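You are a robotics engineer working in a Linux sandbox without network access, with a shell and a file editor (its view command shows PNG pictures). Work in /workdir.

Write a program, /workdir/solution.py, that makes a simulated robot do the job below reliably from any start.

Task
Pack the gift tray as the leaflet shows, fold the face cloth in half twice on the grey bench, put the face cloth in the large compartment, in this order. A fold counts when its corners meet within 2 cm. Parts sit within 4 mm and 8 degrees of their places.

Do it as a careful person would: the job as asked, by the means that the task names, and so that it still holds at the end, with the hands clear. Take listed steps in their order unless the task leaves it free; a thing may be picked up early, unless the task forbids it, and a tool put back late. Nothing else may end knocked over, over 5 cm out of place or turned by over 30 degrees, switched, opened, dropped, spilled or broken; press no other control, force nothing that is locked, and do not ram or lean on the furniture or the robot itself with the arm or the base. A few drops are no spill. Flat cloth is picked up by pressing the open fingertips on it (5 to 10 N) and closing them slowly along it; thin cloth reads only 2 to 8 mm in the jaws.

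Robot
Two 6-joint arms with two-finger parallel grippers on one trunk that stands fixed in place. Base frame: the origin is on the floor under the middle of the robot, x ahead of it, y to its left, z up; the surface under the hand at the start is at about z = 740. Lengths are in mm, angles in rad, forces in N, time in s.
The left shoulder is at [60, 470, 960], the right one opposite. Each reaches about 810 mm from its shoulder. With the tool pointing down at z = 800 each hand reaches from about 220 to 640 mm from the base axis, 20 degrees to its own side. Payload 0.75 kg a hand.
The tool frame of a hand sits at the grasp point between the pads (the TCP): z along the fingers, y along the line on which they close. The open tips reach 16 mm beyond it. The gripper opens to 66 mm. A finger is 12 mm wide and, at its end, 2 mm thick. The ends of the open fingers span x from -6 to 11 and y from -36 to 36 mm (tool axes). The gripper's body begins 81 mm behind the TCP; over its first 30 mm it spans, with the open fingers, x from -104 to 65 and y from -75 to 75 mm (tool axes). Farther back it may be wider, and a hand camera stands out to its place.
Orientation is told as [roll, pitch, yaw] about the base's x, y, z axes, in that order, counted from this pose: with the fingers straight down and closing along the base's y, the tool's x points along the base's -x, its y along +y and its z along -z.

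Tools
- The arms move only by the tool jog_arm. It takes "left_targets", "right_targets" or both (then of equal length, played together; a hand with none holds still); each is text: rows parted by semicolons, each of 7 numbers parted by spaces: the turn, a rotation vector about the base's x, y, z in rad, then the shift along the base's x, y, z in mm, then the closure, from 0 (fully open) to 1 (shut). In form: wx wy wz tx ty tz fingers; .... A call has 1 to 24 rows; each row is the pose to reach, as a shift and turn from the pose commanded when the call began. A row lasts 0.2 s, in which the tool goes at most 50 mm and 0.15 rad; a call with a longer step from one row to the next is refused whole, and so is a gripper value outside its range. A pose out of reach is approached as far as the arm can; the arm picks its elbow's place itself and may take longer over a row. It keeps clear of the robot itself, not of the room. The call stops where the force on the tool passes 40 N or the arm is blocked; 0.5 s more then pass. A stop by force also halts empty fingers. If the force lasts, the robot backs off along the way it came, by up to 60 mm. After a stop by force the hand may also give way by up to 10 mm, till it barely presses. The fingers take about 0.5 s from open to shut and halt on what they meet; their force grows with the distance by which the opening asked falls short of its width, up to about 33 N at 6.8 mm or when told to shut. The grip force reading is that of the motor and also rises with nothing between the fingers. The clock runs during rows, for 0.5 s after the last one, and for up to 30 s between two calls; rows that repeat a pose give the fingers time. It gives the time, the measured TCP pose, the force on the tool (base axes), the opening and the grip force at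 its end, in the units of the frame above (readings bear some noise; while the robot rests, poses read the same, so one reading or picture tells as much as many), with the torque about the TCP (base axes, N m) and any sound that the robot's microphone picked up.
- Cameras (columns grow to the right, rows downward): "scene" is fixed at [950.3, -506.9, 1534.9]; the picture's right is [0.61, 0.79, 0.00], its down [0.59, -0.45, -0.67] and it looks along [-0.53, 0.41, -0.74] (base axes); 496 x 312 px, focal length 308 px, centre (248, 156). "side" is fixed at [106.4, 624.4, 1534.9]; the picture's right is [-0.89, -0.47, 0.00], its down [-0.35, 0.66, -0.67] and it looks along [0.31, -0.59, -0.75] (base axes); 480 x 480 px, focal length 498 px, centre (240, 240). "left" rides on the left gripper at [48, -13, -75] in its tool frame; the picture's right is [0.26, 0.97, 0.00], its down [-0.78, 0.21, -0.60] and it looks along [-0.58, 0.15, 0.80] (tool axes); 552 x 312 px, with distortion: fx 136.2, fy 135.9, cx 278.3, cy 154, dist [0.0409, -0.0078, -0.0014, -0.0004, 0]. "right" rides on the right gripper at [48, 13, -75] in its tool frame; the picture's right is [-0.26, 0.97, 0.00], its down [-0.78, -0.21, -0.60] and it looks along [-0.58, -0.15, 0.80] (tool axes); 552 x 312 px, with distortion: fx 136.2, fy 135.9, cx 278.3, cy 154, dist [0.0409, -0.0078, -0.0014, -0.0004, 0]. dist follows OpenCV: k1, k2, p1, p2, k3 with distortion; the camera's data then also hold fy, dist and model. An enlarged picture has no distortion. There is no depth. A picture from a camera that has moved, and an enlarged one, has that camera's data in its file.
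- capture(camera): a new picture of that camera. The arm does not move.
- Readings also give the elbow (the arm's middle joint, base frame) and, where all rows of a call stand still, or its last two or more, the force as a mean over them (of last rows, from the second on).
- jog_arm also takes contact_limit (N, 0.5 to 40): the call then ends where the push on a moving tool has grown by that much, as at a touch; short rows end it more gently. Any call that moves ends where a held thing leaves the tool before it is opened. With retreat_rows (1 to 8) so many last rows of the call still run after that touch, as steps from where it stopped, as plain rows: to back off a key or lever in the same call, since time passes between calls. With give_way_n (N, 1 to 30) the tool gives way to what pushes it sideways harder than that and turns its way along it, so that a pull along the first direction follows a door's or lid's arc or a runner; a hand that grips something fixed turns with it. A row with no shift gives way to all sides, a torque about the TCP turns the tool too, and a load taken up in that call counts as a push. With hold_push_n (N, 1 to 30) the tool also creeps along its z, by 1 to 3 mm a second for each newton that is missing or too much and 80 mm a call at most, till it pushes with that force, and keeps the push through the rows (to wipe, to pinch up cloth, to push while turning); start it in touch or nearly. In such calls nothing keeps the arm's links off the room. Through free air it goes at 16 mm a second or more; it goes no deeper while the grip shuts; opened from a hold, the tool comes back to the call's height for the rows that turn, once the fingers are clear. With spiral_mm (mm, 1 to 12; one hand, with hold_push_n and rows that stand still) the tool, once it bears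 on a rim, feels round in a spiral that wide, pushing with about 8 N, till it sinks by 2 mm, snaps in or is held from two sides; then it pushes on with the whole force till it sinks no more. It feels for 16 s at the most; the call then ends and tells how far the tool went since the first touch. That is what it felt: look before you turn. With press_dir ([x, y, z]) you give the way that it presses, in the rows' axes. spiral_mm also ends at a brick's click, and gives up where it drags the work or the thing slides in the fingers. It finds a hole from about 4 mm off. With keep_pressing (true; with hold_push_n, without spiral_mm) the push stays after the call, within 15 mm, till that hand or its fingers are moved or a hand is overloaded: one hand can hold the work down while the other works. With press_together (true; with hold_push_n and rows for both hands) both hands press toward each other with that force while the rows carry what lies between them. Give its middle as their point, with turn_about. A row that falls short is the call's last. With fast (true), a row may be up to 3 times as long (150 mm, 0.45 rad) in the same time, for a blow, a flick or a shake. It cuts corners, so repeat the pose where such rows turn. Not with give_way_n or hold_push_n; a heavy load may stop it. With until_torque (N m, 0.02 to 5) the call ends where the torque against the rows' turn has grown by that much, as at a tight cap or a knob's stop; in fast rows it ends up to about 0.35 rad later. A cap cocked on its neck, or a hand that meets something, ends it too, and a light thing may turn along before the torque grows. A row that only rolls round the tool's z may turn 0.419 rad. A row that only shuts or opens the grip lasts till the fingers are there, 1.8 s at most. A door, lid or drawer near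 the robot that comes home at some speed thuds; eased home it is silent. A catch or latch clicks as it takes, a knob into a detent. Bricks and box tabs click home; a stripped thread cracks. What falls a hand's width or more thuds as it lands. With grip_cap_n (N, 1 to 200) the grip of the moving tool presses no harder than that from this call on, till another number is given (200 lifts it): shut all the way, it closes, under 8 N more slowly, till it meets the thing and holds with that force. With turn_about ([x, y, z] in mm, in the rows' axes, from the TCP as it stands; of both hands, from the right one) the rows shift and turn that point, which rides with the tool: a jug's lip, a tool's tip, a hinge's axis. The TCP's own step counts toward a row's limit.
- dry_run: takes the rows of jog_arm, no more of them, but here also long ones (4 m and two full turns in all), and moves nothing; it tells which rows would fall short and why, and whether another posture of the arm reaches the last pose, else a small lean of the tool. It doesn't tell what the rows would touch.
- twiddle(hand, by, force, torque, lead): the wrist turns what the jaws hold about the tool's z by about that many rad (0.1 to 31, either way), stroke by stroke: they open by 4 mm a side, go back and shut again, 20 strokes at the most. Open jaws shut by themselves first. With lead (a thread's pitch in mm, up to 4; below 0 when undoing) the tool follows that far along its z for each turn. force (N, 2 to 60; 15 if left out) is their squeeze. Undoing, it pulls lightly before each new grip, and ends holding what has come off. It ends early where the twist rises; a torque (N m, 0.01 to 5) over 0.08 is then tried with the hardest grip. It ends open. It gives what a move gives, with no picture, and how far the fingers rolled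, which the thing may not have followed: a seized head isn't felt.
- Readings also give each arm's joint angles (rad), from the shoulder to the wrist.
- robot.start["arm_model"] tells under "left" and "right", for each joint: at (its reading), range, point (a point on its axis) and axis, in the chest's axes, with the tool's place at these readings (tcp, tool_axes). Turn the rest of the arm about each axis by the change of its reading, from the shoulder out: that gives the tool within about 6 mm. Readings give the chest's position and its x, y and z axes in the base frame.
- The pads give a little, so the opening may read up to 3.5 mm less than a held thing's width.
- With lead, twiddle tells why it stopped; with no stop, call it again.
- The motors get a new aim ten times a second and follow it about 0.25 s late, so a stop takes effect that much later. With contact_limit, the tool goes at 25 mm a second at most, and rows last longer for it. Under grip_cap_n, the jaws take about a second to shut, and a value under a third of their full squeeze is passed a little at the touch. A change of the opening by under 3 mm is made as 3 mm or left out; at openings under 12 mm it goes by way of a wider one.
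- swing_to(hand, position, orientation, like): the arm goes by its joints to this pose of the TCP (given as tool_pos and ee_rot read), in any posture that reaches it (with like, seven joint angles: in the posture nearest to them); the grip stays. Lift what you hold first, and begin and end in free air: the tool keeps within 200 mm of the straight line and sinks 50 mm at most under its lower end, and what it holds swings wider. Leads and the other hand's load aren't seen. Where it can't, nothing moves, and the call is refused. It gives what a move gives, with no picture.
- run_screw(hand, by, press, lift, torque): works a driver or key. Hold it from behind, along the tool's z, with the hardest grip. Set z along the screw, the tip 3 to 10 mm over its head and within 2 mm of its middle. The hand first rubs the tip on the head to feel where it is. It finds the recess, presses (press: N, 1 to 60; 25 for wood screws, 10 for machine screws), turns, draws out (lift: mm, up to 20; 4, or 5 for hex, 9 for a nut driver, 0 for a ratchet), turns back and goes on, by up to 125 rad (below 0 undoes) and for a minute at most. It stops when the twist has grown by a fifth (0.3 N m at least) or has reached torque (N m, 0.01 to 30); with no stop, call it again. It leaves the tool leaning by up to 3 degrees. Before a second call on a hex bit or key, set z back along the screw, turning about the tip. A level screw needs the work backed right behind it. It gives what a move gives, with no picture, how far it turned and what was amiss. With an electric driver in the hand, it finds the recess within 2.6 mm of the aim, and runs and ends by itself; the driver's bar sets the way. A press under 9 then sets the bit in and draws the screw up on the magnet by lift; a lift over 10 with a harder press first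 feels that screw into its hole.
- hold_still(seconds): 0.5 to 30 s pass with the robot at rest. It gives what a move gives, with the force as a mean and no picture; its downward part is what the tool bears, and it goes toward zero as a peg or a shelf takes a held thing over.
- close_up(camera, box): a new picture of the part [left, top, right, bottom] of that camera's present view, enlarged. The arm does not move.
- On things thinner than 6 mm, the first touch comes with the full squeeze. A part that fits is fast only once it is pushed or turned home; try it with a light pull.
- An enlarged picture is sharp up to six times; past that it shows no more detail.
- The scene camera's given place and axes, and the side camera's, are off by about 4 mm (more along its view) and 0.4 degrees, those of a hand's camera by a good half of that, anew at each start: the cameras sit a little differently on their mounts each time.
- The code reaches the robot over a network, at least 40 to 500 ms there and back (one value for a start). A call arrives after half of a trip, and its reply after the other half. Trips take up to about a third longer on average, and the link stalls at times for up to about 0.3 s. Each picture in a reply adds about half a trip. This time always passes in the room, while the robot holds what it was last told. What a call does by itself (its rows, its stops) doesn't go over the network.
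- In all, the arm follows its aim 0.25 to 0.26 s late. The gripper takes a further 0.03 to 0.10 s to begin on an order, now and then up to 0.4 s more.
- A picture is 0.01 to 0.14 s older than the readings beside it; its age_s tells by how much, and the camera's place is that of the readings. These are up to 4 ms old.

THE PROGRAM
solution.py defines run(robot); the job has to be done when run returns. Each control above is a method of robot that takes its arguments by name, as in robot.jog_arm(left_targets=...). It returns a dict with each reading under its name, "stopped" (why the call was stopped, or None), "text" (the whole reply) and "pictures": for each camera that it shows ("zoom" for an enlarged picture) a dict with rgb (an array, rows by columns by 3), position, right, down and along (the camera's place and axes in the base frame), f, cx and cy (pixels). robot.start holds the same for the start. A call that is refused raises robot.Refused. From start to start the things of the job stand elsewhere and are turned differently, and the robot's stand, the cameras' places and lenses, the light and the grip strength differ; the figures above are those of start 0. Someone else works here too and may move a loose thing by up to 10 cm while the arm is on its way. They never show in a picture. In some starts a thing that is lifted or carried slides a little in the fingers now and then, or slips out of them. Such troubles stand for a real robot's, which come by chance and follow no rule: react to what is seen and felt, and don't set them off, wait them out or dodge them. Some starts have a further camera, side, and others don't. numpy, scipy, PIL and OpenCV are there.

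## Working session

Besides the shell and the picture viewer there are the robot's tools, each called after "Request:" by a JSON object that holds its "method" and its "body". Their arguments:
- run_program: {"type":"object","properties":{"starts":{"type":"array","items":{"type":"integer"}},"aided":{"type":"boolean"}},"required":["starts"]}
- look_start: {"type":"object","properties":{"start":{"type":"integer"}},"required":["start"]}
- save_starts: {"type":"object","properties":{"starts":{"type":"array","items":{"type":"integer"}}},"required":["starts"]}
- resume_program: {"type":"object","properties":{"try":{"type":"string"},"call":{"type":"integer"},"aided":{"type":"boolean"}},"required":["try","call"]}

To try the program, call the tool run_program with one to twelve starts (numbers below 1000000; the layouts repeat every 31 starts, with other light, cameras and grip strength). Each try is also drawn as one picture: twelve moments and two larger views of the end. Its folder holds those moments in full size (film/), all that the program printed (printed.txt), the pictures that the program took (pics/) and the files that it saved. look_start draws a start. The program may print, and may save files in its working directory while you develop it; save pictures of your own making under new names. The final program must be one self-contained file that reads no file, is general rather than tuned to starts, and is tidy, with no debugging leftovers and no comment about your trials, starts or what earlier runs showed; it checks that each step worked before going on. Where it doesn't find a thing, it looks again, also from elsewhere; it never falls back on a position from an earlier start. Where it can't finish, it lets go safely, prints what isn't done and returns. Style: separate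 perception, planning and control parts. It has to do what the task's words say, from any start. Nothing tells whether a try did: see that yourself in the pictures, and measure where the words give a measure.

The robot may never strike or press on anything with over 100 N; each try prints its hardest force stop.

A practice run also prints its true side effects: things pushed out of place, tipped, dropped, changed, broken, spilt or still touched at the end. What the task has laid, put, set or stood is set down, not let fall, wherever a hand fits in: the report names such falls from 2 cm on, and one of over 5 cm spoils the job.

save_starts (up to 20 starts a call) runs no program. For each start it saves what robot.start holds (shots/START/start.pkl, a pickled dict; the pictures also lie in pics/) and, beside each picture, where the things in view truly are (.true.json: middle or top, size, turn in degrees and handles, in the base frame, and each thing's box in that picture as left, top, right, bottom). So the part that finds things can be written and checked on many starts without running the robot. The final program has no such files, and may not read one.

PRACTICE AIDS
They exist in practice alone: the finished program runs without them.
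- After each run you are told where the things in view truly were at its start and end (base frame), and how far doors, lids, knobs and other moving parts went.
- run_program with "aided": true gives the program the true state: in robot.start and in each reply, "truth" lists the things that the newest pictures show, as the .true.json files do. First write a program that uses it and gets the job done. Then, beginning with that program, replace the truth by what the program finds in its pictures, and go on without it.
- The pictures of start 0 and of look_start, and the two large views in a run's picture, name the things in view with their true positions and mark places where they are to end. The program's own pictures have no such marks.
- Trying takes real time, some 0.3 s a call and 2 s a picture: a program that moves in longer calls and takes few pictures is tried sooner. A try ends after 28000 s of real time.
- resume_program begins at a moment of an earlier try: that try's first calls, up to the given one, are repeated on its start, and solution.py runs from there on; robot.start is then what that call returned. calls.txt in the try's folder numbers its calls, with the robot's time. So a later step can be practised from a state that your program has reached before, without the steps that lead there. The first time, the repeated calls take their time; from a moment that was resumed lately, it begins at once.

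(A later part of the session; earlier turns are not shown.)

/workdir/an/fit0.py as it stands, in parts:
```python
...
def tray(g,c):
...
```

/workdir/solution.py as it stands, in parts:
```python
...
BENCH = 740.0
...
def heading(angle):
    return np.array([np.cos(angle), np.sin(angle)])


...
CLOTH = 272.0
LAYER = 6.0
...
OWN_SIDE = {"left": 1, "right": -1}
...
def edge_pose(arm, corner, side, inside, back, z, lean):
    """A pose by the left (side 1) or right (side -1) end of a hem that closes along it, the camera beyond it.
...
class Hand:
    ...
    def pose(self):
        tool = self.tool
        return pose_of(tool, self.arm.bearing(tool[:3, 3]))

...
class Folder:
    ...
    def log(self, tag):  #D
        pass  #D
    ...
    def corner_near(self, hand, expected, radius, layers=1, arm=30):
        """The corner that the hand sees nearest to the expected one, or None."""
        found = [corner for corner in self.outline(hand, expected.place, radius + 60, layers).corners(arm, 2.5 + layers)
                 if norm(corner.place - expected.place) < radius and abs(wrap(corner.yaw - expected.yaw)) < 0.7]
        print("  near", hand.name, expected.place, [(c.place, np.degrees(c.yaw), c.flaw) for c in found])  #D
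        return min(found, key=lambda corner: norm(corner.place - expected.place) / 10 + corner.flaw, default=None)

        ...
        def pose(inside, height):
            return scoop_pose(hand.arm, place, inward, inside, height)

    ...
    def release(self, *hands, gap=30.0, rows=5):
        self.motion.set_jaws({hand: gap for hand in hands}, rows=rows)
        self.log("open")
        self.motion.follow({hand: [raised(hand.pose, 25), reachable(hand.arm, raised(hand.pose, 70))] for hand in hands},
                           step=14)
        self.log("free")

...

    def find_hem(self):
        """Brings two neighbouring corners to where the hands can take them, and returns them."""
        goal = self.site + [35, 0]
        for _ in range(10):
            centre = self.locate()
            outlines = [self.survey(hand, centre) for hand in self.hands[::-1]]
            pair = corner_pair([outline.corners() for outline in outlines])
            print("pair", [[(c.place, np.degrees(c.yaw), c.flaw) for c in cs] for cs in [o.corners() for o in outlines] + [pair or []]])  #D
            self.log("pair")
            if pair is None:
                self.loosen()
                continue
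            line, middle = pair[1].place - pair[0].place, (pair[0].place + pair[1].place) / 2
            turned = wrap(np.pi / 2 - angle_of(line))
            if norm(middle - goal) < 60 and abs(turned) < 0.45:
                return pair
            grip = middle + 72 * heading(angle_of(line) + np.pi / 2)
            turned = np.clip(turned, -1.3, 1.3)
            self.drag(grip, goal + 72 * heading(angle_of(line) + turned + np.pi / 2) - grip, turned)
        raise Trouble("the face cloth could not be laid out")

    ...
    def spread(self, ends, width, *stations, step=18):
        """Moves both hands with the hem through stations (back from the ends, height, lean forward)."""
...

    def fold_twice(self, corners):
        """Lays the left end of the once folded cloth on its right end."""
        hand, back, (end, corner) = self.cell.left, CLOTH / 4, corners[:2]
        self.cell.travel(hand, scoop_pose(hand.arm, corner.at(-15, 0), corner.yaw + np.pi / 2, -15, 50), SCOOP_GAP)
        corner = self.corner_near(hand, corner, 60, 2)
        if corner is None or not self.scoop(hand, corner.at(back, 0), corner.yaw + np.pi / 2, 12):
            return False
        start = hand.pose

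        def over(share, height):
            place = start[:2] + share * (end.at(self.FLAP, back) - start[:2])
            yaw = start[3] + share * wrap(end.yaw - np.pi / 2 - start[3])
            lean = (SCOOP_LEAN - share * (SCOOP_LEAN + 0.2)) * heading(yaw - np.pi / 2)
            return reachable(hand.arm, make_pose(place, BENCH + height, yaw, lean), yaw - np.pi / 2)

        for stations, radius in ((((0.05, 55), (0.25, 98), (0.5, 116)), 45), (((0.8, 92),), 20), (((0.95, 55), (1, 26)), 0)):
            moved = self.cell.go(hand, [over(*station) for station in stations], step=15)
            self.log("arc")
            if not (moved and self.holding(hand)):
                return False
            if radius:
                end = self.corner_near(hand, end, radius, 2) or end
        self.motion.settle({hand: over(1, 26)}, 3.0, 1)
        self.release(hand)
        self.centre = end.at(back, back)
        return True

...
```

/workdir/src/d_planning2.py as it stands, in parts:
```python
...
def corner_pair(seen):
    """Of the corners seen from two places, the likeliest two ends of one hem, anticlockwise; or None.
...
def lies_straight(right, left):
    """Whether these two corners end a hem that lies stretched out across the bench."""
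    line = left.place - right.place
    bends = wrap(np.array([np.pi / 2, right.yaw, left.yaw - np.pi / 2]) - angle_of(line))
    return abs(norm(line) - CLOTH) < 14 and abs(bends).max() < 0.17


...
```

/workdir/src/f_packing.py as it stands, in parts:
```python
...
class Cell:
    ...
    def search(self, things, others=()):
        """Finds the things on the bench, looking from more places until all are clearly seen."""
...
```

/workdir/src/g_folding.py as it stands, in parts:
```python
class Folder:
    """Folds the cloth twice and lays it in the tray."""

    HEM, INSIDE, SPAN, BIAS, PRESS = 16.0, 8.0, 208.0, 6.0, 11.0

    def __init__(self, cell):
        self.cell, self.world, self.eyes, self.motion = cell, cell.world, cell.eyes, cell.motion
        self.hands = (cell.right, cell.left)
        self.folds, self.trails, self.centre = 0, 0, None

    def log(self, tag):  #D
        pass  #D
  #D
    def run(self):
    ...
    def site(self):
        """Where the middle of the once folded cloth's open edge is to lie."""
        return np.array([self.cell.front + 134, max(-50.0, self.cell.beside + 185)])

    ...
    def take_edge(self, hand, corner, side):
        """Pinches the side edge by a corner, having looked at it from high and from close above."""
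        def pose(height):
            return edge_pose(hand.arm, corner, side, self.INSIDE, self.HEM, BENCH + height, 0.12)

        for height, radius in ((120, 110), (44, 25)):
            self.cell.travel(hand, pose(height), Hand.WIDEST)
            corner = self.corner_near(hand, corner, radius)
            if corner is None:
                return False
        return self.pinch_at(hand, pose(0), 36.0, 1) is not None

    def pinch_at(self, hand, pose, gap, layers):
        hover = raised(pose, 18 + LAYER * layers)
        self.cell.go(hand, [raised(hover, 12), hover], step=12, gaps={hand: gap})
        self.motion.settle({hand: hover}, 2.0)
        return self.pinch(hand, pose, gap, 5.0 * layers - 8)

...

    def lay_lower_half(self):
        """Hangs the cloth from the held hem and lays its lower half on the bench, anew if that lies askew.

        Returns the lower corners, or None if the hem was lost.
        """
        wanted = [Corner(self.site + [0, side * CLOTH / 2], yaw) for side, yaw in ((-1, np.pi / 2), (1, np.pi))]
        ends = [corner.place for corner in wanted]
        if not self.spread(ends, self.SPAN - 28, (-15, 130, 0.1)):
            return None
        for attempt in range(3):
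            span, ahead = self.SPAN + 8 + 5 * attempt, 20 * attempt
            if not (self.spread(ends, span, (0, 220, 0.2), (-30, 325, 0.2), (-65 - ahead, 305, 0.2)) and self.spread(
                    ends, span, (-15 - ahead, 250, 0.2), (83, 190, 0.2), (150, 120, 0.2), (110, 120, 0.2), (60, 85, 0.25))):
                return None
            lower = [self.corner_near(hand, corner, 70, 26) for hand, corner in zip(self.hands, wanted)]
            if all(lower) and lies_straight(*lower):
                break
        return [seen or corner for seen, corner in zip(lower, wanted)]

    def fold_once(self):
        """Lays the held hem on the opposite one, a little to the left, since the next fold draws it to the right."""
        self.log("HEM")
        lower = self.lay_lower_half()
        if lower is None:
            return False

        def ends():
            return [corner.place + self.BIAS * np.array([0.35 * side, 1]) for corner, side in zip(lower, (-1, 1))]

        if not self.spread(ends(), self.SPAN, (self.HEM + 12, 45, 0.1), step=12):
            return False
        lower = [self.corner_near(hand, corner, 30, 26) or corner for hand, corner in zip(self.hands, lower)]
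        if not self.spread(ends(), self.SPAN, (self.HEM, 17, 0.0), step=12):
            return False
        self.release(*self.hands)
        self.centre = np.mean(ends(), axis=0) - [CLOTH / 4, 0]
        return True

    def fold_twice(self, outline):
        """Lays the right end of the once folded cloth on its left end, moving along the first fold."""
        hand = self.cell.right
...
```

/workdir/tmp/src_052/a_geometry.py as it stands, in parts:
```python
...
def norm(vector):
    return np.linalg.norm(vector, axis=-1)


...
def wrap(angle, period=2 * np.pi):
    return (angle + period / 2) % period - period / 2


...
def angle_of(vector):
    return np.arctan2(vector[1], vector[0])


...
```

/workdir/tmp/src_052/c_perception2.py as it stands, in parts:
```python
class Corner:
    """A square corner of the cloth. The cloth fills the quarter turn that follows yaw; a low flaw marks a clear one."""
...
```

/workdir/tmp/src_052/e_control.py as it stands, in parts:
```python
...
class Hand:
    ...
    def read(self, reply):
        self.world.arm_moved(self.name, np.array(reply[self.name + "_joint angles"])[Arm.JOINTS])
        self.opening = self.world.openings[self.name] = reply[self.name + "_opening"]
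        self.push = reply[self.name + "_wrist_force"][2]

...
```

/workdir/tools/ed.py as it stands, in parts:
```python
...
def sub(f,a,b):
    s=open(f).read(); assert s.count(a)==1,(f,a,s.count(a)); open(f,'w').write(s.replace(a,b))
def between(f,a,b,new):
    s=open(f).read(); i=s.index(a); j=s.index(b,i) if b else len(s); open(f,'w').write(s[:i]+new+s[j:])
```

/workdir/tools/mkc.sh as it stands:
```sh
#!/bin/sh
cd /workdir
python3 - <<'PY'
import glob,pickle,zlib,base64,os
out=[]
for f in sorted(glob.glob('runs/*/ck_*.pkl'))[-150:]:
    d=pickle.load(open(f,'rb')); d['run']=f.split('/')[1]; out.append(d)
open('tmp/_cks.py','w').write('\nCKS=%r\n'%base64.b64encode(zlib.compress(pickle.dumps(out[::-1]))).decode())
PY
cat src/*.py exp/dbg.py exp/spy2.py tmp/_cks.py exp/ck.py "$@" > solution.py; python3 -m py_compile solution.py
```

```bash
cd /workdir && grep -A1 "^pair \[" runs/052_start18/out.txt | cut -c1-900 | head -8; cat tools/ed.py; ls runs/052_start18 | tr '\n' ' ' | cut -c1-1500
```

```text
pair [[(array([535.56, -70.32]), np.float64(168.99458022236348), np.float64(0.8651605238072055)), (array([432.92,  18.4 ]), np.float64(-126.00314635421162), np.float64(1.1249739479988436)), (array([ 459.34, -236.31]), np.float64(75.61928326740788), np.float64(1.258761333957397)), (array([ 348.88, -105.58]), np.float64(-39.549283740301355), np.float64(1.6897568352488184)), (array([ 358.32, -237.34]), np.float64(-0.3366551246118916), np.float64(1.7955747071167565))], [(array([534.4, -73.9]), np.float64(169.3125201882581), np.float64(0.861018860861567)), (array([ 356.33, -239.31]), np.float64(-0.5226111144250618), np.float64(1.0224708778866505)), (array([ 349.54, -107.06]), np.float64(-39.957448614612794), np.float64(1.592197171531729)), (array([ 455.79, -230.99]), np.float64(78.49811390002438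), np.float64(6.778747515312702))], [(array([ 357.32, -238.33]), np.float64(-0.42963311951847644), 
pair     n257 t402 [[464, -39, 743], [363, -73, 743], [353, -234, 743], [523, -68, 743]] 0.37 797.0 | r [ 415.6 -128.3  981.7] o63.5 Fz-4
--
pair [[(array([536.92,  54.09]), np.float64(157.9737698887613), np.float64(0.9100726317113201)), (array([ 422.76, -119.62]), np.float64(43.531190605218136), np.float64(1.524853662277156)), (array([327.07, -14.25]), np.float64(-19.621344376248338), np.float64(3.685463124785815))], [(array([538.55,  50.6 ]), np.float64(158.50352573293924), np.float64(0.9804569312608932)), (array([ 422.07, -122.27]), np.float64(43.59260202466754), np.float64(1.0764885480364637)), (array([327.02,  -5.21]), np.float64(-23.20436389154665), np.float64(4.788878744277721)), (array([334.97, 100.78]), np.float64(-52.86631495703347), np.float64(7.748807386078889))], [(array([ 422.42, -120.94]), np.float64(43.56189631494284), np.float64(1.4176304517155343)), (array([537.73,  52.34]), np.float64(158.23864781085024), np.float64(1.177753478754777))]]
pair     n277 t440 [[403, 94, 743], [333, 28, 744], [415, -116, 743], [525, 55, 743]] 0.38 797.0 | r [379.1 -34.1 973.9] o65.5 Fz-4
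--
pair [[(array([365.44, 157.06]), np.float64(-147.43321182834512), np.float64(0.8428592188101196)), (array([460.46, 107.73]), np.float64(181.26731223255203), np.float64(0.874103242241674)), (array([426.93, -98.82]), np.float64(65.28937550302726), np.float64(1.4258269197484108)), (array([258.53,  22.64]), np.float64(-54.74016886477706), np.float64(3.63193284818842)), (array([466.56, -12.01]), np.float64(148.5959648010881), np.float64(4.973746126886998))], [(array([369.49, 157.36]), np.float64(-149.42204605727218), np.float64(0.8477978538502623)), (array([ 427.01, -101.32]), np.float64(65.78616857371343), np.float64(0.9132812828595813)), (array([464.14, 115.56]), np.float64(-178.9377492665639), np.float64(2.1486528243167275)), (array([467.89, -10.19]), np.float64(149.502107357142), np.float64(5.373421679105835)), (array([263.54,  21.43]), np.float64(-46.50886900897457), np.float64(6.9874192
pair     n298 t481 [[384, 91, 743], [291, 52, 743], [418, -94, 743], [440, 107, 763]] 0.39 790.0 | r [345.9 -10.1 976.4] o65.5 Fz-4
A,B,P,P2,D,D2,E,F,G,Z=['/workdir/src/%s.py'%n for n in 'a_geometry b_models c_perception c_perception2 d_planning d_planning2 e_control f_packing g_folding z_main'.split()]
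def sub(f,a,b):
    s=open(f).read(); assert s.count(a)==1,(f,a,s.count(a)); open(f,'w').write(s.replace(a,b))
def between(f,a,b,new):
    s=open(f).read(); i=s.index(a); j=s.index(b,i) if b else len(s); open(f,'w').write(s[:i]+new+s[j:])
calls.txt ck_hem.pkl ck_once.pkl ck_packed.pkl f001_001.jpg f002_002.jpg f009_003.jpg f011_004.jpg f021_005.jpg f023_006.jpg f025_007.jpg f030_008.jpg f032_009.jpg f037_010.jpg f040_011.jpg f042_012.jpg f044_013.jpg f046_014.jpg f052_015.jpg f054_016.jpg f054_017.jpg f056_018.jpg f056_019.jpg f058_020.jpg f058_021.jpg f060_022.jpg f060_023.jpg f064_024.jpg f069_025.jpg f071_026.jpg f073_027.jpg f078_028.jpg f080_029.jpg f085_030.jpg f088_031.jpg f090_032.jpg f092_033.jpg f097_034.jpg f099_035.jpg f099_036.jpg f099_037.jpg f099_038.jpg f099_039.jpg f099_040.jpg f099_041.jpg f099_042.jpg f099_043.jpg f099_044.jpg f099_045.jpg f099_046.jpg f099_047.jpg f099_048.jpg f099_049.jpg f101_050.jpg f101_051.jpg f105_052.jpg f110_053.jpg f112_054.jpg f114_055.jpg f119_056.jpg f121_057.jpg f126_058.jpg f129_059.jpg f131_060.jpg f133_061.jpg f138_062.jpg f140_063.jpg f140_064.jpg f142_065.jpg f142_066.jpg f144_067.jpg f144_068.jpg f146_069.jpg f146_070.jpg f148_071.jpg f148_072.jpg f151_073.jpg f156_074.jpg f158_075.jpg f163_076.jpg f165_077.jpg f170_078.jpg f173_079.jpg f175_080.jpg f177_081.jpg f183_082.jpg f186_083.jpg f186_084.jpg f188_085.jpg f188_086.jpg f190_087.jpg f193_088.jpg f198_089.jpg f200_090.jpg f205_091.jpg f207_092.jpg f212_093.jpg f215_094.jpg f217_095.jpg f222_096.jpg f224_097.jpg f224_098.jpg f226_099.jpg f226_100.jpg f228_101.jpg f228_102.jpg f230_103.jpg f230_104.jpg f232_105.jpg f232_106.jpg f234_107.jpg f234_108.jpg f236_109.jpg f236_110.jpg f238_111.jpg f238_112.j
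```

```bash
cd /workdir && cat > an/pairs.py <<'EOF'
import glob,re,sys,itertools,numpy as np
src=''.join(open(f).read() for f in sorted(glob.glob('/workdir/src/*.py')))
exec(src)
array=np.array
data=[]
for f in sorted(glob.glob('/workdir/runs/*/out.txt')):
    L=open(f).read().split('\n')
    for i,l in enumerate(L):
        if l.startswith('pair [[') and 'pair  ' in L[i+1]:
            try: s=eval(l[5:])
            except Exception as e: continue
            m=re.search(r'(\[\[.*?\]\])',L[i+1])
            if not m or len(s)<3: continue
            data.append((f.split('/')[-2],[[Corner(p,np.radians(y),fl) for p,y,fl in cs] for cs in s[:2]],np.array(eval(m.group(1)))))
print(len(data))
def truth_of(c,T):
    d=norm(T[:,:2]-c.place); return int(d.argmin()) if d.min()<26 else -1
def good(pair,T):
    a,b=[truth_of(c,T) for c in pair]
    return a>=0 and b>=0 and (a-b)%2==1
if __name__=='__main__':
  for name,seen,T in data:
    p=corner_pair(seen)
    if p is None: print(name,'none'); continue
    line=p[1].place-p[0].place
    print(name,good(p,T),[truth_of(c,T) for c in p],'L %.0f'%norm(line),'bends',wrap(np.array([p[0].yaw,p[1].yaw-np.pi/2])-angle_of(line)).round(2),'flaw %.1f %.1f'%(p[0].flaw,p[1].flaw),'ang %.2f'%wrap(angle_of(line)-np.pi/2),p[0].place.round(),p[1].place.round())
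EOF
python3 an/pairs.py
```

```text
103
029_start23 True [2, 3] L 241 bends [-0.78  0.51] flaw 2.0 1.0 ang -0.40 [ 501. -281.] [595. -59.]
029_start23 True [2, 3] L 250 bends [-0.72  0.44] flaw 4.2 0.9 ang -0.43 [385. -91.] [489. 136.]
029_start23 False [-1, 0] L 209 bends [-0.54  0.38] flaw 1.8 4.8 ang -1.94 [436. -21.] [631. -96.]
029_start23 False [-1, 0] L 214 bends [-0.65  0.71] flaw 2.0 6.0 ang -0.58 [362. -64.] [479. 115.]
029_start23 False [-1, -1] L 144 bends [-0.04 -0.37] flaw 1.9 4.6 ang -0.87 [397. -87.] [508.   5.]
029_start23 False [-1, 3] L 224 bends [-0.57  0.33] flaw 2.5 6.5 ang 0.52 [448. -37.] [336. 157.]
029_start23 False [-1, 3] L 237 bends [-0.61  0.42] flaw 1.9 5.3 ang 0.21 [452. -65.] [402. 166.]
029_start23 False [3, 1] L 164 bends [0.2  0.07] flaw 2.2 4.1 ang 2.87 [492. 249.] [449.  91.]
029_start23 False [3, 1] L 177 bends [0.16 0.19] flaw 1.0 3.1 ang 1.67 [507.  46.] [331.  27.]
029_start23 False [3, 1] L 175 bends [0.13 0.16] flaw 0.7 1.2 ang 0.36 [460. -35.] [399. 129.]
029_start23 False [3, 1] L 295 bends [-0.76 -0.1 ] flaw 5.0 0.7 ang -0.03 [445. 124.] [455. 420.]
029_start23 False [3, 1] L 289 bends [-0.7  -0.08] flaw 3.1 0.4 ang -0.06 [ 424. -111.] [442. 178.]
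029_start23 False [-1, 1] L 211 bends [-0.22 -0.2 ] flaw 3.8 1.7 ang -0.02 [495. -24.] [499. 187.]
029_start23 False [-1, 1] L 178 bends [-0.17 -0.39] flaw 2.5 1.6 ang -0.22 [427. -75.] [467.  99.]
029_start23 False [-1, 3] L 267 bends [-0.21  0.1 ] flaw 9.7 0.7 ang 1.92 [616. 227.] [366. 134.]
029_start23 False [-1, 0] L 201 bends [0.21 0.16] flaw 2.3 0.8 ang 0.32 [521. -19.] [459. 172.]
029_start23 False [-1, 0] L 191 bends [ 0.24 -0.07] flaw 1.5 0.7 ang 0.57 [503.   2.] [400. 163.]
029_start23 False [-1, 0] L 260 bends [-0.4  0.3] flaw 4.6 0.7 ang -0.08 [ 385. -108.] [406. 151.]
029_start23 False [-1, 0] L 278 bends [-0.27  0.26] flaw 5.4 1.1 ang 0.22 [431. -74.] [371. 197.]
029_start23 False [2, -1] L 232 bends [-0.72  0.86] flaw 0.5 8.2 ang 0.12 [390. 196.] [363. 426.]
029_start23 False [2, -1] L 179 bends [-0.1   0.19] flaw 0.4 6.5 ang -0.10 [492. -31.] [510. 147.]
029_start23 False [2, -1] L 239 bends [-0.71  0.94] flaw 0.5 7.4 ang 0.51 [432. -60.] [315. 148.]
029_start23 False [2, -1] L 179 bends [-0.12  0.14] flaw 0.4 6.3 ang -0.22 [473. -60.] [511. 115.]
029_start23 False [2, -1] L 239 bends [-0.73  0.71] flaw 0.5 6.4 ang 0.55 [434. -48.] [310. 156.]
029_start23 False [2, -1] L 179 bends [-0.13  0.19] flaw 0.5 5.9 ang -0.07 [466. -35.] [479. 143.]
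029_start23 False [2, -1] L 178 bends [-0.06  0.03] flaw 1.2 4.5 ang -0.13 [465. -41.] [489. 136.]
029_start23 False [2, -1] L 182 bends [-0.08  0.02] flaw 0.9 3.4 ang -0.15 [463. -48.] [490. 131.]
029_start23 False [-1, 2] L 238 bends [-0.22  1.09] flaw 10.3 1.3 ang -2.65 [340. 163.] [452. -47.]
029_start23 False [2, -1] L 241 bends [-0.51  1.13] flaw 0.9 8.0 ang 0.53 [467. -43.] [345. 164.]
029_start23 False [2, -1] L 244 bends [-0.51  1.13] flaw 0.7 7.6 ang 0.53 [466. -46.] [343. 164.]
029_start23 False [2, -1] L 244 bends [-0.22  0.33] flaw 0.7 6.3 ang 0.29 [476. -42.] [406. 192.]
029_start23 False [-1, -1] L 180 bends [-0.76  0.89] flaw 2.9 9.8 ang -0.90 [341.  37.] [482. 148.]
029_start23 False [-1, -1] L 170 bends [-0.55  0.75] flaw 2.5 6.6 ang -0.41 [409. -60.] [477.  96.]
029_start23 False [3, -1] L 175 bends [-0.43 -0.07] flaw 0.5 7.2 ang -1.63 [319. -16.] [494. -26.]
029_start23 False [0, -1] L 165 bends [-0.31  0.43] flaw 6.3 1.2 ang -1.23 [335.  -7.] [490.  49.]
029_start23 False [3, -1] L 177 bends [-0.39  0.16] flaw 1.9 7.0 ang 0.57 [474. -30.] [378. 119.]
029_start23 False [0, -1] L 156 bends [-0.26  0.42] flaw 7.3 1.3 ang -0.83 [373. -27.] [488.  78.]
029_start23 False [3, -1] L 178 bends [-0.48  0.15] flaw 2.5 7.6 ang 0.99 [493.   9.] [345. 106.]
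029_start23 False [3, -1] L 197 bends [-0.83  0.97] flaw 2.0 8.3 ang 0.29 [427. -43.] [370. 145.]
029_start23 False [-1, -1] L 148 bends [0.03 0.3 ] flaw 0.9 8.4 ang 0.82 [485.  37.] [377. 138.]
029_start23 False [3, -1] L 201 bends [-0.78  0.89] flaw 0.6 9.9 ang -0.58 [332. -34.] [442. 135.]
029_start23 False [-1, -1] L 173 bends [-0.58  0.75] flaw 1.3 5.1 ang 1.20 [517. -18.] [356.  45.]
029_start23 False [-1, 3] L 203 bends [-0.56  0.58] flaw 9.7 1.0 ang 2.09 [498. 121.] [322.  21.]
029_start23 False [-1, -1] L 187 bends [-0.54  0.66] flaw 5.6 1.3 ang 2.50 [448. 126.] [336. -23.]
029_start23 False [-1, -1] L 188 bends [-0.58  0.9 ] flaw 3.0 1.1 ang 1.72 [508.  47.] [321.  20.]
029_start23 False [-1, -1] L 190 bends [-0.59  0.82] flaw 3.3 1.5 ang 0.60 [472. -29.] [364. 128.]
029_start23 False [-1, -1] L 192 bends [-0.44  0.81] flaw 3.5 2.0 ang 0.32 [460. -28.] [399. 155.]
029_start23 False [-1, 3] L 285 bends [-0.12  0.28] flaw 2.9 5.9 ang 0.18 [416. -75.] [365. 206.]
029_start23 False [1, -1] L 250 bends [-0.06  0.52] flaw 1.7 5.3 ang -1.25 [382. -89.] [619. -10.]
029_start23 False [1, -1] L 276 bends [-0.78  0.88] flaw 1.1 1.7 ang 0.00 [ 409. -108.] [409. 168.]
029_start23 False [-1, 1] L 186 bends [ 0.09 -0.03] flaw 2.3 1.0 ang -1.72 [291. 262.] [475. 235.]
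029_start23 False [-1, 1] L 195 bends [ 0.03 -0.02] flaw 0.9 0.7 ang -0.54 [377. -49.] [477. 118.]
029_start23 False [-1, 1] L 181 bends [-0.   -0.14] flaw 1.3 0.6 ang 0.07 [437. -63.] [424. 118.]
029_start23 True [3, 2] L 273 bends [ 0.03 -0.19] flaw 1.4 7.2 ang -0.04 [ 348. -134.] [361. 139.]
029_start23 False [3, -1] L 297 bends [-0.53  1.23] flaw 5.3 9.4 ang 0.53 [ 420. -103.] [269. 153.]
029_start23 none
029_start23 False [-1, -1] L 225 bends [-0.76  0.93] flaw 2.2 1.9 ang 0.90 [504. -17.] [327. 122.]
029_start23 False [-1, -1] L 231 bends [-0.92  1.01] flaw 2.4 2.3 ang 0.34 [456. -49.] [378. 168.]
029_start23 False [-1, -1] L 245 bends [-0.46 -0.06] flaw 5.3 2.2 ang -2.99 [471. 264.] [509.  22.]
029_start23 False [2, -1] L 263 bends [-0.47  0.17] flaw 4.2 5.8 ang -1.64 [311.  49.] [573.  30.]
029_start23 False [-1, -1] L 174 bends [ 0.26 -0.41] flaw 5.6 4.9 ang 2.60 [376. 162.] [287.  13.]
029_start23 False [-1, -1] L 267 bends [-0.76  0.19] flaw 4.1 4.7 ang 1.31 [566. -29.] [308.  39.]
029_start23 none
029_start23 False [1, -1] L 171 bends [-0.11  0.1 ] flaw 2.0 4.7 ang -0.82 [404. 208.] [528. 326.]
029_start23 False [1, -1] L 151 bends [-0.11  0.07] flaw 2.7 2.3 ang -0.19 [416. -38.] [444. 110.]
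029_start23 False [1, -1] L 147 bends [-0.1   0.05] flaw 3.9 2.1 ang -0.22 [418. -39.] [450. 104.]
029_start23 False [2, -1] L 197 bends [0.17 0.36] flaw 4.5 1.9 ang -0.56 [348. -69.] [452.  99.]
029_start23 False [2, -1] L 194 bends [0.14 0.37] flaw 4.8 3.7 ang 0.00 [425. -70.] [424. 124.]
029_start23 False [-1, -1] L 264 bends [-0.57 -0.14] flaw 2.7 5.0 ang 0.13 [450. -38.] [415. 223.]
029_start6 False [2, -1] L 244 bends [-0.79  0.63] flaw 2.2 7.2 ang -0.71 [ 409. -189.] [567.  -4.]
029_start6 True [2, 3] L 222 bends [-0.56  0.27] flaw 3.1 1.2 ang -0.71 [447. -91.] [592.  76.]
029_start6 True [2, 3] L 180 bends [-0.35 -0.07] flaw 1.8 1.1 ang -0.30 [496. -76.] [549.  96.]
052_start10 True [2, 3] L 231 bends [-0.8  0.5] flaw 2.1 0.7 ang -0.20 [ 465. -201.] [510.  25.]
052_start10 True [2, 3] L 235 bends [-0.76  0.35] flaw 3.0 0.8 ang -0.32 [ 409. -101.] [482. 122.]
052_start12 True [2, 3] L 230 bends [-0.77  0.6 ] flaw 3.4 0.8 ang -0.40 [ 513. -256.] [602. -44.]
052_start12 True [2, 3] L 237 bends [-0.71  0.36] flaw 1.6 1.0 ang -0.26 [ 465. -103.] [527. 126.]
052_start13 True [2, 3] L 235 bends [-0.84  0.74] flaw 3.9 1.0 ang -0.42 [ 403. -278.] [497. -63.]
052_start13 True [2, 3] L 222 bends [-0.8   0.97] flaw 1.1 1.0 ang -0.30 [ 405. -103.] [471. 109.]
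052_start16 True [2, 3] L 233 bends [-0.81  0.62] flaw 2.5 1.2 ang -0.36 [ 523. -204.] [605.  14.]
052_start16 True [2, 3] L 243 bends [-0.73  0.46] flaw 1.4 0.9 ang -0.35 [ 412. -100.] [495. 129.]
052_start17 True [2, 3] L 237 bends [-0.82  0.48] flaw 2.3 2.5 ang -0.08 [ 558. -161.] [577.  75.]
052_start17 True [2, 3] L 235 bends [-0.71  0.35] flaw 2.7 0.7 ang -0.49 [453. -98.] [564. 110.]
052_start17 True [2, 3] L 220 bends [-0.57  0.17] flaw 1.2 1.0 ang -0.07 [ 506. -108.] [522. 111.]
052_start18 True [2, 3] L 243 bends [-0.76  0.63] flaw 1.5 1.1 ang -0.82 [ 357. -238.] [535. -72.]
052_start18 True [2, 3] L 208 bends [-0.22  0.21] flaw 1.4 1.2 ang -0.59 [ 422. -121.] [538.  52.]
052_start18 False [2, -1] L 264 bends [-0.65  0.32] flaw 1.3 1.1 ang 0.23 [ 427. -100.] [367. 157.]
052_start18 False [-1, 1] L 193 bends [-0.05  0.04] flaw 5.3 0.8 ang 2.55 [522. 102.] [414. -59.]
052_start18 False [-1, 1] L 204 bends [-0.08  0.04] flaw 1.9 0.5 ang 1.41 [547.  11.] [346.  44.]
052_start18 False [-1, 1] L 202 bends [-0.23  0.14] flaw 1.2 0.6 ang 0.60 [475. -48.] [361. 118.]
052_start18 False [-1, 1] L 204 bends [-0.1   0.08] flaw 1.7 0.7 ang -0.08 [439. -91.] [456. 112.]
052_start18 False [-1, 1] L 281 bends [-0.31  0.4 ] flaw 10.0 7.6 ang -0.02 [ 428. -223.] [435.  58.]
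052_start18 True [0, 1] L 248 bends [0.15 0.07] flaw 2.0 2.5 ang 0.14 [486. -89.] [451. 156.]
052_start18 False [-1, -1] L 199 bends [-0.84  0.39] flaw 2.0 4.0 ang -1.72 [435. -10.] [632. -39.]
052_start19 True [2, 3] L 235 bends [-0.75  0.36] flaw 2.4 0.8 ang -0.57 [ 480. -274.] [608. -76.]
052_start19 True [2, 3] L 235 bends [-0.66  0.31] flaw 1.3 0.7 ang -0.19 [ 412. -109.] [458. 122.]
052_start20 True [2, 3] L 234 bends [-0.77  0.46] flaw 2.0 0.7 ang -0.44 [ 394. -222.] [493. -10.]
052_start20 True [2, 3] L 219 bends [-0.61  0.29] flaw 1.3 0.7 ang -0.46 [ 401. -111.] [499.  85.]
052_start20 True [2, 3] L 251 bends [-0.66  0.42] flaw 1.1 0.7 ang -0.14 [ 418. -111.] [453. 138.]
052_start25 True [2, 3] L 228 bends [-0.77  0.25] flaw 2.2 0.8 ang -0.65 [376. -68.] [514. 113.]
052_start25 True [2, 3] L 247 bends [-0.83  0.46] flaw 2.4 0.8 ang -0.62 [365. -78.] [509. 123.]
052_start25 True [2, 3] L 254 bends [-0.76  0.42] flaw 1.5 0.8 ang -0.23 [ 414. -105.] [473. 142.]
052_start30 True [2, 3] L 229 bends [-0.8   0.46] flaw 5.2 0.9 ang -0.54 [ 518. -165.] [637.  31.]
052_start30 True [2, 3] L 232 bends [-0.75  0.36] flaw 1.4 0.8 ang -0.19 [ 478. -108.] [523. 120.]
```

```bash
cd /workdir && grep -H "STOP" runs/05*/out.txt | cut -c1-170 | grep -v "contact\|touch" | head -40; grep -c . runs/052_start18/out.txt; ls runs/052_start18 | grep -v "^[fov][0-9]" | tr '\n' ' '; cat runs/052_start18/printed.txt | head -20
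```

```text
runs/051_start10/out.txt:STOP 161 stopped in row 2 (right hand): the force on the tool changed by as much as was asked; the commanded pose now lies on the row's line, as 
runs/051_start9/out.txt:STOP 40 stopped in row 2 (right hand): the force on the tool changed by as much as was asked; the commanded pose now lies on the row's line, as fa
runs/051_start9/out.txt:STOP 61 stopped in row 2 (right hand): the force on the tool changed by as much as was asked; the commanded pose now lies on the row's line, as fa
runs/051_start9/out.txt:STOP 68 stopped in row 2 (right hand): the force on the tool changed by as much as was asked; the commanded pose now lies on the row's line, as fa
runs/051_start9/out.txt:STOP 91 stopped in row 8 (right hand): the force on the tool changed by as much as was asked; the commanded pose now lies on the row's line, as fa
runs/051_start9/out.txt:STOP 98 stopped in row 2 (right hand): the force on the tool changed by as much as was asked; the commanded pose now lies on the row's line, as fa
runs/051_start9/out.txt:STOP 137 stopped in row 2 (right hand): the force on the tool changed by as much as was asked; the commanded pose now lies on the row's line, as f
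runs/051_start9/out.txt:STOP 150 stopped in row 2 (right hand): the force on the tool changed by as much as was asked; the commanded pose now lies on the row's line, as f
runs/051_start9/out.txt:STOP 157 stopped in row 2 (right hand): the force on the tool changed by as much as was asked; the commanded pose now lies on the row's line, as f
runs/051_start9/out.txt:STOP 164 stopped in row 2 (right hand): the force on the tool changed by as much as was asked; the commanded pose now lies on the row's line, as f
runs/051_start9/out.txt:STOP 175 stopped in row 2 (right hand): the force on the tool changed by as much as was asked; the commanded pose now lies on the row's line, as f
runs/051_start9/out.txt:STOP 202 stopped in row 2 (right hand): the force on the tool changed by as much as was asked; the commanded pose now lies on the row's line, as f
runs/051_start9/out.txt:STOP 209 stopped in row 2 (right hand): the force on the tool changed by as much as was asked; the commanded pose now lies on the row's line, as f
runs/051_start9/out.txt:STOP 216 stopped in row 2 (right hand): the force on the tool changed by as much as was asked; the commanded pose now lies on the row's line, as f
runs/051_start9/out.txt:STOP 223 stopped in row 2 (right hand): the force on the tool changed by as much as was asked; the commanded pose now lies on the row's line, as f
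runs/051_start9/out.txt:STOP 230 stopped in row 2 (right hand): the force on the tool changed by as much as was asked; the commanded pose now lies on the row's line, as f
runs/051_start9/out.txt:STOP 251 stopped in row 2 (right hand): the force on the tool changed by as much as was asked; the commanded pose now lies on the row's line, as f
runs/051_start9/out.txt:STOP 280 stopped in row 2 (right hand): the force on the tool changed by as much as was asked; the commanded pose now lies on the row's line, as f
runs/051_start9/out.txt:STOP 289 stopped in row 2 (right hand): the force on the tool changed by as much as was asked; the commanded pose now lies on the row's line, as f
runs/051_start9/out.txt:STOP 298 stopped in row 2 (right hand): the force on the tool changed by as much as was asked; the commanded pose now lies on the row's line, as f
runs/051_start9/out.txt:STOP 307 stopped in row 2 (right hand): the force on the tool changed by as much as was asked; the commanded pose now lies on the row's line, as f
runs/051_start9/out.txt:STOP 338 stopped in row 2 (right hand): the force on the tool changed by as much as was asked; the commanded pose now lies on the row's line, as f
runs/051_start9/out.txt:STOP 347 stopped in row 2 (right hand): the force on the tool changed by as much as was asked; the commanded pose now lies on the row's line, as f
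runs/052_start10/out.txt:STOP 59 stopped in row 2 (right hand): the force on the tool changed by as much as was asked; the commanded pose now lies on the row's line, as f
runs/052_start12/out.txt:STOP 242 stopped in row 2 (right hand): the force on the tool changed by as much as was asked; the commanded pose now lies on the row's line, as 
runs/052_start13/out.txt:STOP 162 stopped in row 3 (right hand): the force on the tool changed by as much as was asked; the commanded pose now lies on the row's line, as 
runs/052_start13/out.txt:STOP 171 stopped in row 3 (right hand): the force on the tool changed by as much as was asked; the commanded pose now lies on the row's line, as 
runs/052_start13/out.txt:STOP 359 stopped in row 3 (right hand): the held thing left the tool; the commanded pose is now the measured one
runs/052_start13/out.txt:STOP 370 stopped in row 2 (left hand): the held thing left the tool; the commanded pose is now the measured one
runs/052_start16/out.txt:STOP 54 stopped in row 1 (left hand): the force on the tool changed by as much as was asked; the commanded pose now lies on the row's line, as fa
runs/052_start16/out.txt:STOP 222 stopped in row 2 (right hand): the force on the tool changed by as much as was asked; the commanded pose now lies on the row's line, as 
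runs/052_start16/out.txt:STOP 275 stopped in row 4 (right hand): the held thing left the tool; the commanded pose is now the measured one
runs/052_start18/out.txt:STOP 229 stopped in row 2 (right hand): the force on the tool changed by as much as was asked; the commanded pose now lies on the row's line, as 
runs/052_start18/out.txt:STOP 423 stopped in row 6 (left hand): the held thing left the tool; the commanded pose is now the measured one
runs/052_start18/out.txt:STOP 461 stopped in row 5 (left hand): the force on the tool passed its limit at 40 N (the readings are from after the stop); the commanded pose 
runs/052_start19/out.txt:STOP 40 stopped in row 2 (right hand): the force on the tool changed by as much as was asked; the commanded pose now lies on the row's line, as f
runs/052_start19/out.txt:STOP 53 stopped in row 2 (right hand): the force on the tool changed by as much as was asked; the commanded pose now lies on the row's line, as f
runs/052_start19/out.txt:STOP 60 stopped in row 2 (right hand): the force on the tool changed by as much as was asked; the commanded pose now lies on the row's line, as f
runs/052_start19/out.txt:STOP 69 stopped in row 2 (right hand): the force on the tool changed by as much as was asked; the commanded pose now lies on the row's line, as f
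runs/052_start19/out.txt:STOP 98 stopped in row 2 (right hand): the force on the tool changed by as much as was asked; the commanded pose now lies on the row's line, as f
437
calls.txt ck_hem.pkl ck_once.pkl ck_packed.pkl film film.png fits.pkl log.pkl out.txt pics printed.txt solution.py z258_pair.png z278_pair.png z299_pair.png z347_STATE1.png z361_hung.png z373_pair.png z394_pair.png z415_pair.png z436_pair.png z462_FAILED.png z466_FAILED.png z480_pair.png z501_pair.png z550_STATE1.png z564_hung.png z576_pair.png 
```

```bash
cd /workdir && grep -H "left the tool" runs/0[2-5]*/out.txt | cut -c1-110; grep -B6 -A8 "left the tool" runs/052_start13/out.txt | grep -v "^pair \[\|fit" | cut -c1-220; grep -B4 -A5 "left the tool" runs/052_start16/out.txt | grep -v "^pair \[\|fit" | cut -c1-220
```

```text
runs/029_start23/out.txt:STOP 68 stopped in row 5 (left hand): the held thing left the tool; the commanded pos
runs/029_start23/out.txt:STOP 315 stopped in row 4 (right hand): the held thing left the tool; the commanded p
runs/029_start23/out.txt:STOP 768 stopped in row 7 (left hand): the held thing left the tool; the commanded po
runs/029_start23/out.txt:STOP 925 stopped in row 3 (left hand): the held thing left the tool; the commanded po
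runs/029_start23/out.txt:STOP 1020 stopped in row 6 (left hand): the held thing left the tool; the commanded p
runs/029_start23/out.txt:STOP 1043 stopped in row 3 (left hand): the held thing left the tool; the commanded p
runs/029_start23/out.txt:STOP 1463 stopped in row 4 (left hand): the held thing left the tool; the commanded p
runs/029_start23/out.txt:STOP 2028 stopped in row 5 (left hand): the held thing left the tool; the commanded p
runs/029_start23/out.txt:STOP 2098 stopped in row 6 (left hand): the held thing left the tool; the commanded p
runs/029_start23/out.txt:STOP 2201 stopped in row 5 (right hand): the held thing left the tool; the commanded 
runs/029_start23/out.txt:STOP 2345 stopped in row 5 (right hand): the held thing left the tool; the commanded 
runs/033_start14/out.txt:STOP 9 stopped in row 8 (left hand): the held thing left the tool; the commanded pose
runs/038_start14/out.txt:STOP 41 stopped in row 8 (right hand): the held thing left the tool; the commanded po
runs/045_start14/out.txt:STOP 51 stopped in row 6 (right hand): the held thing left the tool; the commanded po
runs/052_start13/out.txt:STOP 359 stopped in row 3 (right hand): the held thing left the tool; the commanded p
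runs/052_start13/out.txt:STOP 370 stopped in row 2 (left hand): the held thing left the tool; the commanded po
runs/052_start16/out.txt:STOP 275 stopped in row 4 (right hand): the held thing left the tool; the commanded p
runs/052_start18/out.txt:STOP 423 stopped in row 6 (left hand): the held thing left the tool; the commanded po
runs/052_start20/out.txt:STOP 119 stopped in row 4 (right hand): the held thing left the tool; the commanded p
runs/052_start20/out.txt:STOP 395 stopped in row 3 (right hand): the held thing left the tool; the commanded p
runs/052_start25/out.txt:STOP 309 stopped in row 3 (left hand): the held thing left the tool; the commanded po
runs/052_start25/out.txt:STOP 337 stopped in row 4 (right hand): the held thing left the tool; the commanded p
runs/052_start30/out.txt:STOP 257 stopped in row 7 (right hand): the held thing left the tool; the commanded p
runs/053_start19/out.txt:STOP 408 stopped in row 2 (right hand): the held thing left the tool; the commanded p
runs/053_start27/out.txt:STOP 46 stopped in row 5 (left hand): the held thing left the tool; the commanded pos
runs/053_start29/out.txt:STOP 87 stopped in row 1 (left hand): the held thing left the tool; the commanded pos
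runs/053_start29/out.txt:STOP 133 stopped in row 5 (right hand): the held thing left the tool; the commanded p
pair     n347 t488 [[360, 126, 750], [334, 26, 743], [397, -100, 743], [461, 108, 744]] 0.34 801.0 | r [369.4 -20.7 976.7] o66.0 Fz-4
  near right [ 404.71 -102.51] [(array([ 403.12, -101.47]), np.float64(26.132457642097837), np.float64(0.36246612554937097))]
  near right [ 403.12 -101.47] [(array([ 403.24, -101.01]), np.float64(25.97189590545707), np.float64(0.34472715430947026))]
down     n357 t499 [[360, 126, 750], [334, 26, 743], [399, -99, 743], [461, 108, 744]] 0.34 801.0 | r [404.6 -79.3 743.8] o37.0 Fz11
down     n358 t500 [[360, 126, 750], [334, 26, 743], [400, -99, 743], [461, 108, 744]] 0.34 801.0 | r [404.5 -79.8 743.2] o37.2 Fz19
STOP 359 stopped in row 3 (right hand): the held thing left the tool; the commanded pose is now the measured one
pinched  n360 t504 [[360, 126, 750], [333, 27, 743], [407, -87, 749], [461, 108, 744]] 0.34 798.0 | r [407.8 -78.1 743.6] o3.2 Fz3
aside    n361 t507 [[360, 126, 750], [330, 27, 743], [410, -81, 761], [461, 108, 744]] 0.35 796.0 | r [404.4 -80.  754.6] o3.0 Fz-5
  near left [471.05 108.88] [(array([468.83, 107.51]), np.float64(-141.09683861559978), np.float64(0.5589933000459503))]
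  near left [468.83 107.51] [(array([469.31, 106.61]), np.float64(-141.71950066185738), np.float64(0.3571053793538076))]
down     n368 t518 [[361, 126, 749], [330, 27, 743], [410, -81, 763], [462, 108, 747]] 0.36 795.0 | l [461.   90.2 743.9] o36.5 Fz10 | r [405.1 -80.4 757. ] o3.0 Fz-3
down     n369 t519 [[361, 126, 749], [330, 27, 743], [410, -82, 763], [463, 107, 747]] 0.36 795.0 | l [461.9  90.  744.4] o36.5 Fz13 | r [405.1 -80.7 757. ] o3.0 Fz-3
STOP 370 stopped in row 2 (left hand): the held thing left the tool; the commanded pose is now the measured one
pinched  n371 t522 [[362, 125, 749], [330, 27, 743], [411, -81, 764], [464, 97, 754]] 0.33 796.0 | l [463.5  88.5 745.2] o3.5 Fz3 | r [405.  -80.2 757.3] o3.0 Fz0
HEM      n371 t522 [[362, 125, 749], [330, 27, 743], [411, -81, 764], [464, 97, 754]] 0.33 796.0 | l [463.5  88.5 745.2] o3.5 Fz3 | r [405.  -80.2 757.3] o3.0 Fz0
CHECKPOINT hem own call 372 t 523.3
spread   n373 t526 [[382, 77, 754], [318, -11, 743], [425, -143, 867], [421, 41, 873]] 0.33 873.0 | l [417.8  38.6 862.5] o2.8 Fz-4 | r [ 419.7 -144.   858.9] o3.0 Fz-6
spread   n374 t529 [[500, 68, 814], [467, -187, 835], [475, -154, 1062], [473, 61, 1063]] 0.24 1063.0 | l [ 471.3   59.6 1051.2] o2.8 Fz-8 | r [ 469.8 -154.8 1052.1] o3.0 Fz-4
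spread   n375 t533 [[389, 78, 743], [369, -197, 744], [349, -157, 836], [348, 61, 839]] 0.5 839.0 | l [346.7  57.2 827.3] o2.8 Fz2 | r [ 344.5 -157.4  826.5] o3.0 Fz2
  near right [ 404.94 -186.  ] [(array([ 374.17, -197.1 ]), np.float64(85.83477731914171), np.float64(0.5963264759489502))]
  near left [404.94  86.  ] [(array([397.63,  74.45]), np.float64(177.21246483904574), np.float64(0.22771243366212862))]
down     n271 t438 [[528, 24, 751], [462, -52, 743], [518, -198, 743], [596, 17, 744]] 0.35 796.0 | r [501.3 -69.5 749.7] o64.4 Fz3
down     n272 t439 [[528, 24, 752], [463, -52, 743], [517, -198, 743], [597, 18, 744]] 0.35 795.0 | r [502.3 -68.6 747.6] o64.4 Fz7
down     n273 t440 [[525, 27, 755], [463, -51, 742], [517, -197, 743], [598, 18, 744]] 0.35 794.0 | r [501.1 -67.6 744.2] o64.8 Fz8
down     n274 t441 [[524, 27, 755], [463, -52, 742], [517, -197, 743], [598, 18, 744]] 0.35 794.0 | r [500.8 -68.2 744.1] o64.8 Fz10
STOP 275 stopped in row 4 (right hand): the held thing left the tool; the commanded pose is now the measured one
pinched  n276 t446 [[521, 24, 752], [478, -60, 742], [499, -182, 743], [613, 19, 744]] 0.33 797.0 | r [501.3 -67.7 744.1] o14.7 Fz4
dragged  n277 t448 [[371, 111, 748], [355, 20, 743], [408, -94, 743], [482, 127, 745]] 0.35 796.0 | r [380.4  15.7 746.3] o13.6 Fz-2
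open     n278 t450 [[378, 116, 745], [342, 28, 743], [405, -96, 743], [484, 129, 746]] 0.38 796.0 | r [379.8  17.4 748.3] o59.8 Fz-2
free     n279 t452 [[379, 117, 745], [342, 29, 743], [405, -96, 743], [485, 129, 746]] 0.38 796.0 | r [376.9  15.5 806.4] o59.8 Fz-4
```

```bash
cd /workdir && cp -r src tmp/src_053 && PYTHONPATH=tools python3 - <<'EOF'
from ed import *
sub(G,"""        return np.array([self.cell.front + 134, max(-50.0, self.cell.beside + 185)])""",
"""        return np.array([self.cell.front + 140, max(-50.0, self.cell.beside + 185)])""")
sub(G,"""            line, middle = pair[1].place - pair[0].place, (pair[0].place + pair[1].place) / 2
            turned = wrap(np.pi / 2 - angle_of(line))
            if norm(middle - goal) < 60 and abs(turned) < 0.45:
                return pair
            grip = middle + 72 * heading(angle_of(line) + np.pi / 2)
            turned = np.clip(turned, -1.3, 1.3)
""","""            if self.within_reach(pair):
                return pair
            line, middle = pair[1].place - pair[0].place, (pair[0].place + pair[1].place) / 2
            grip = middle + 72 * heading(angle_of(line) + np.pi / 2)
            turned = np.clip(wrap(np.pi / 2 - angle_of(line)), -1.3, 1.3)
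""")
sub(G,"""    def find_hem(self):""","""    def within_reach(self, pair):
        \"\"\"Whether each hand can take its end of a hem nearly upright, clear of the other hand and of the tray.\"\"\"
        line = pair[1].place - pair[0].place
        poses = [edge_pose(hand.arm, corner, OWN_SIDE[hand.name], self.INSIDE, self.HEM, BENCH, 0.12)
                 for hand, corner in zip(self.hands, pair)]
        return (abs(wrap(angle_of(line) - np.pi / 2)) < 0.7 and line[1] > 130 and poses[0][1] > self.cell.beside + 55
                and all(norm(pose[4:]) < 0.24 and pose[0] > self.cell.front + 30 for pose in poses))

    def find_hem(self):""")
sub(G,"""        return self.pinch_at(hand, pose(0), 36.0, 1) is not None
""","""        return self.pinch_at(hand, pose(0), 36.0, 1) is not None and hand.opening < LAYER + 1
""")
between(G,"    def lay_lower_half(self):","    def fold_twice(",'''    def lay_lower_half(self):
        """Hangs the cloth from the held hem and lays its lower half on the bench, anew if that lies askew.

        Returns the lower corners, or None if the hem was lost or they do not show.
        """
        wanted = [Corner(self.site + [0, side * CLOTH / 2], yaw) for side, yaw in ((-1, np.pi / 2), (1, np.pi))]
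        ends = np.array([corner.place for corner in wanted])
        aim = ends + self.DRAWN_ALONG
        if not self.spread(ends, self.SPAN - 28, (-15, 130, 0.1)):
            return None
        for attempt in range(3):
            span, ahead = self.SPAN + 8 + 4 * attempt, 15 * attempt
            if not (self.spread(aim, span, (0, 220, 0.2), (-20, 325, 0.2), (-55 - ahead, 305, 0.2))
                    and self.spread(aim, span, (-15 - ahead, 250, 0.2), (83, 190, 0.2), (150, 120, 0.2))
                    and self.spread(ends, span, (110, 120, 0.2), (72, 85, 0.25))):
                return None
            lower = [self.corner_near(hand, corner, 70, 26) for hand, corner in zip(self.hands, wanted)]
            if all(lower) and lies_straight(*lower):
                break
        return lower if all(lower) and abs(norm(lower[1].place - lower[0].place) - CLOTH) < 25 else None

    def fold_once(self):
        """Lays the held hem on the opposite one, a little to the left, since the next fold draws it to the right."""
        self.log("HEM")
        lower = self.lay_lower_half()
        if lower is None:
            return False

        def ends():
            return [corner.place + self.BIAS * np.array([0.35 * side, 1]) for corner, side in zip(lower, (-1, 1))]

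        if not (self.spread(ends(), self.SPAN + 4, (150, 100, 0.2), (100, 100, 0.2), (70, 80, 0.2), step=20)
                and self.spread(ends(), self.SPAN, (self.HEM + 12, 45, 0.1), step=12)):
            return False
        lower = [self.corner_near(hand, corner, 30, 26) or corner for hand, corner in zip(self.hands, lower)]
        if not self.spread(ends(), self.SPAN, (self.HEM, 17, 0.0), step=12):
            return False
        self.release(*self.hands)
        self.centre = np.mean(ends(), axis=0) - [CLOTH / 4, 0]
        return True

''')
sub(G,"""    HEM, INSIDE, SPAN, BIAS, PRESS = 16.0, 8.0, 208.0, 6.0, 11.0
""","""    HEM, INSIDE, SPAN, BIAS, PRESS = 16.0, 8.0, 208.0, 6.0, 11.0
    DRAWN_ALONG = np.array([[26.0, 12.0], [8.0, 12.0]])
""")
EOF
tools/mkc.sh exp/g1.py; ls -la solution.py; cat tools/sh2.sh
```

```text
-rw-r--r-- 1 agent agent 868658 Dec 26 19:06 solution.py
#!/bin/sh
# sh2.sh run [grep -v pattern]
cd /workdir; cat runs/$1/out.txt | sed 's/np.float64//g; s/array//g; s/\([0-9]\.[0-9]\)[0-9]*/\1/g; s/  */ /g' | cut -c1-${W:-200}
```

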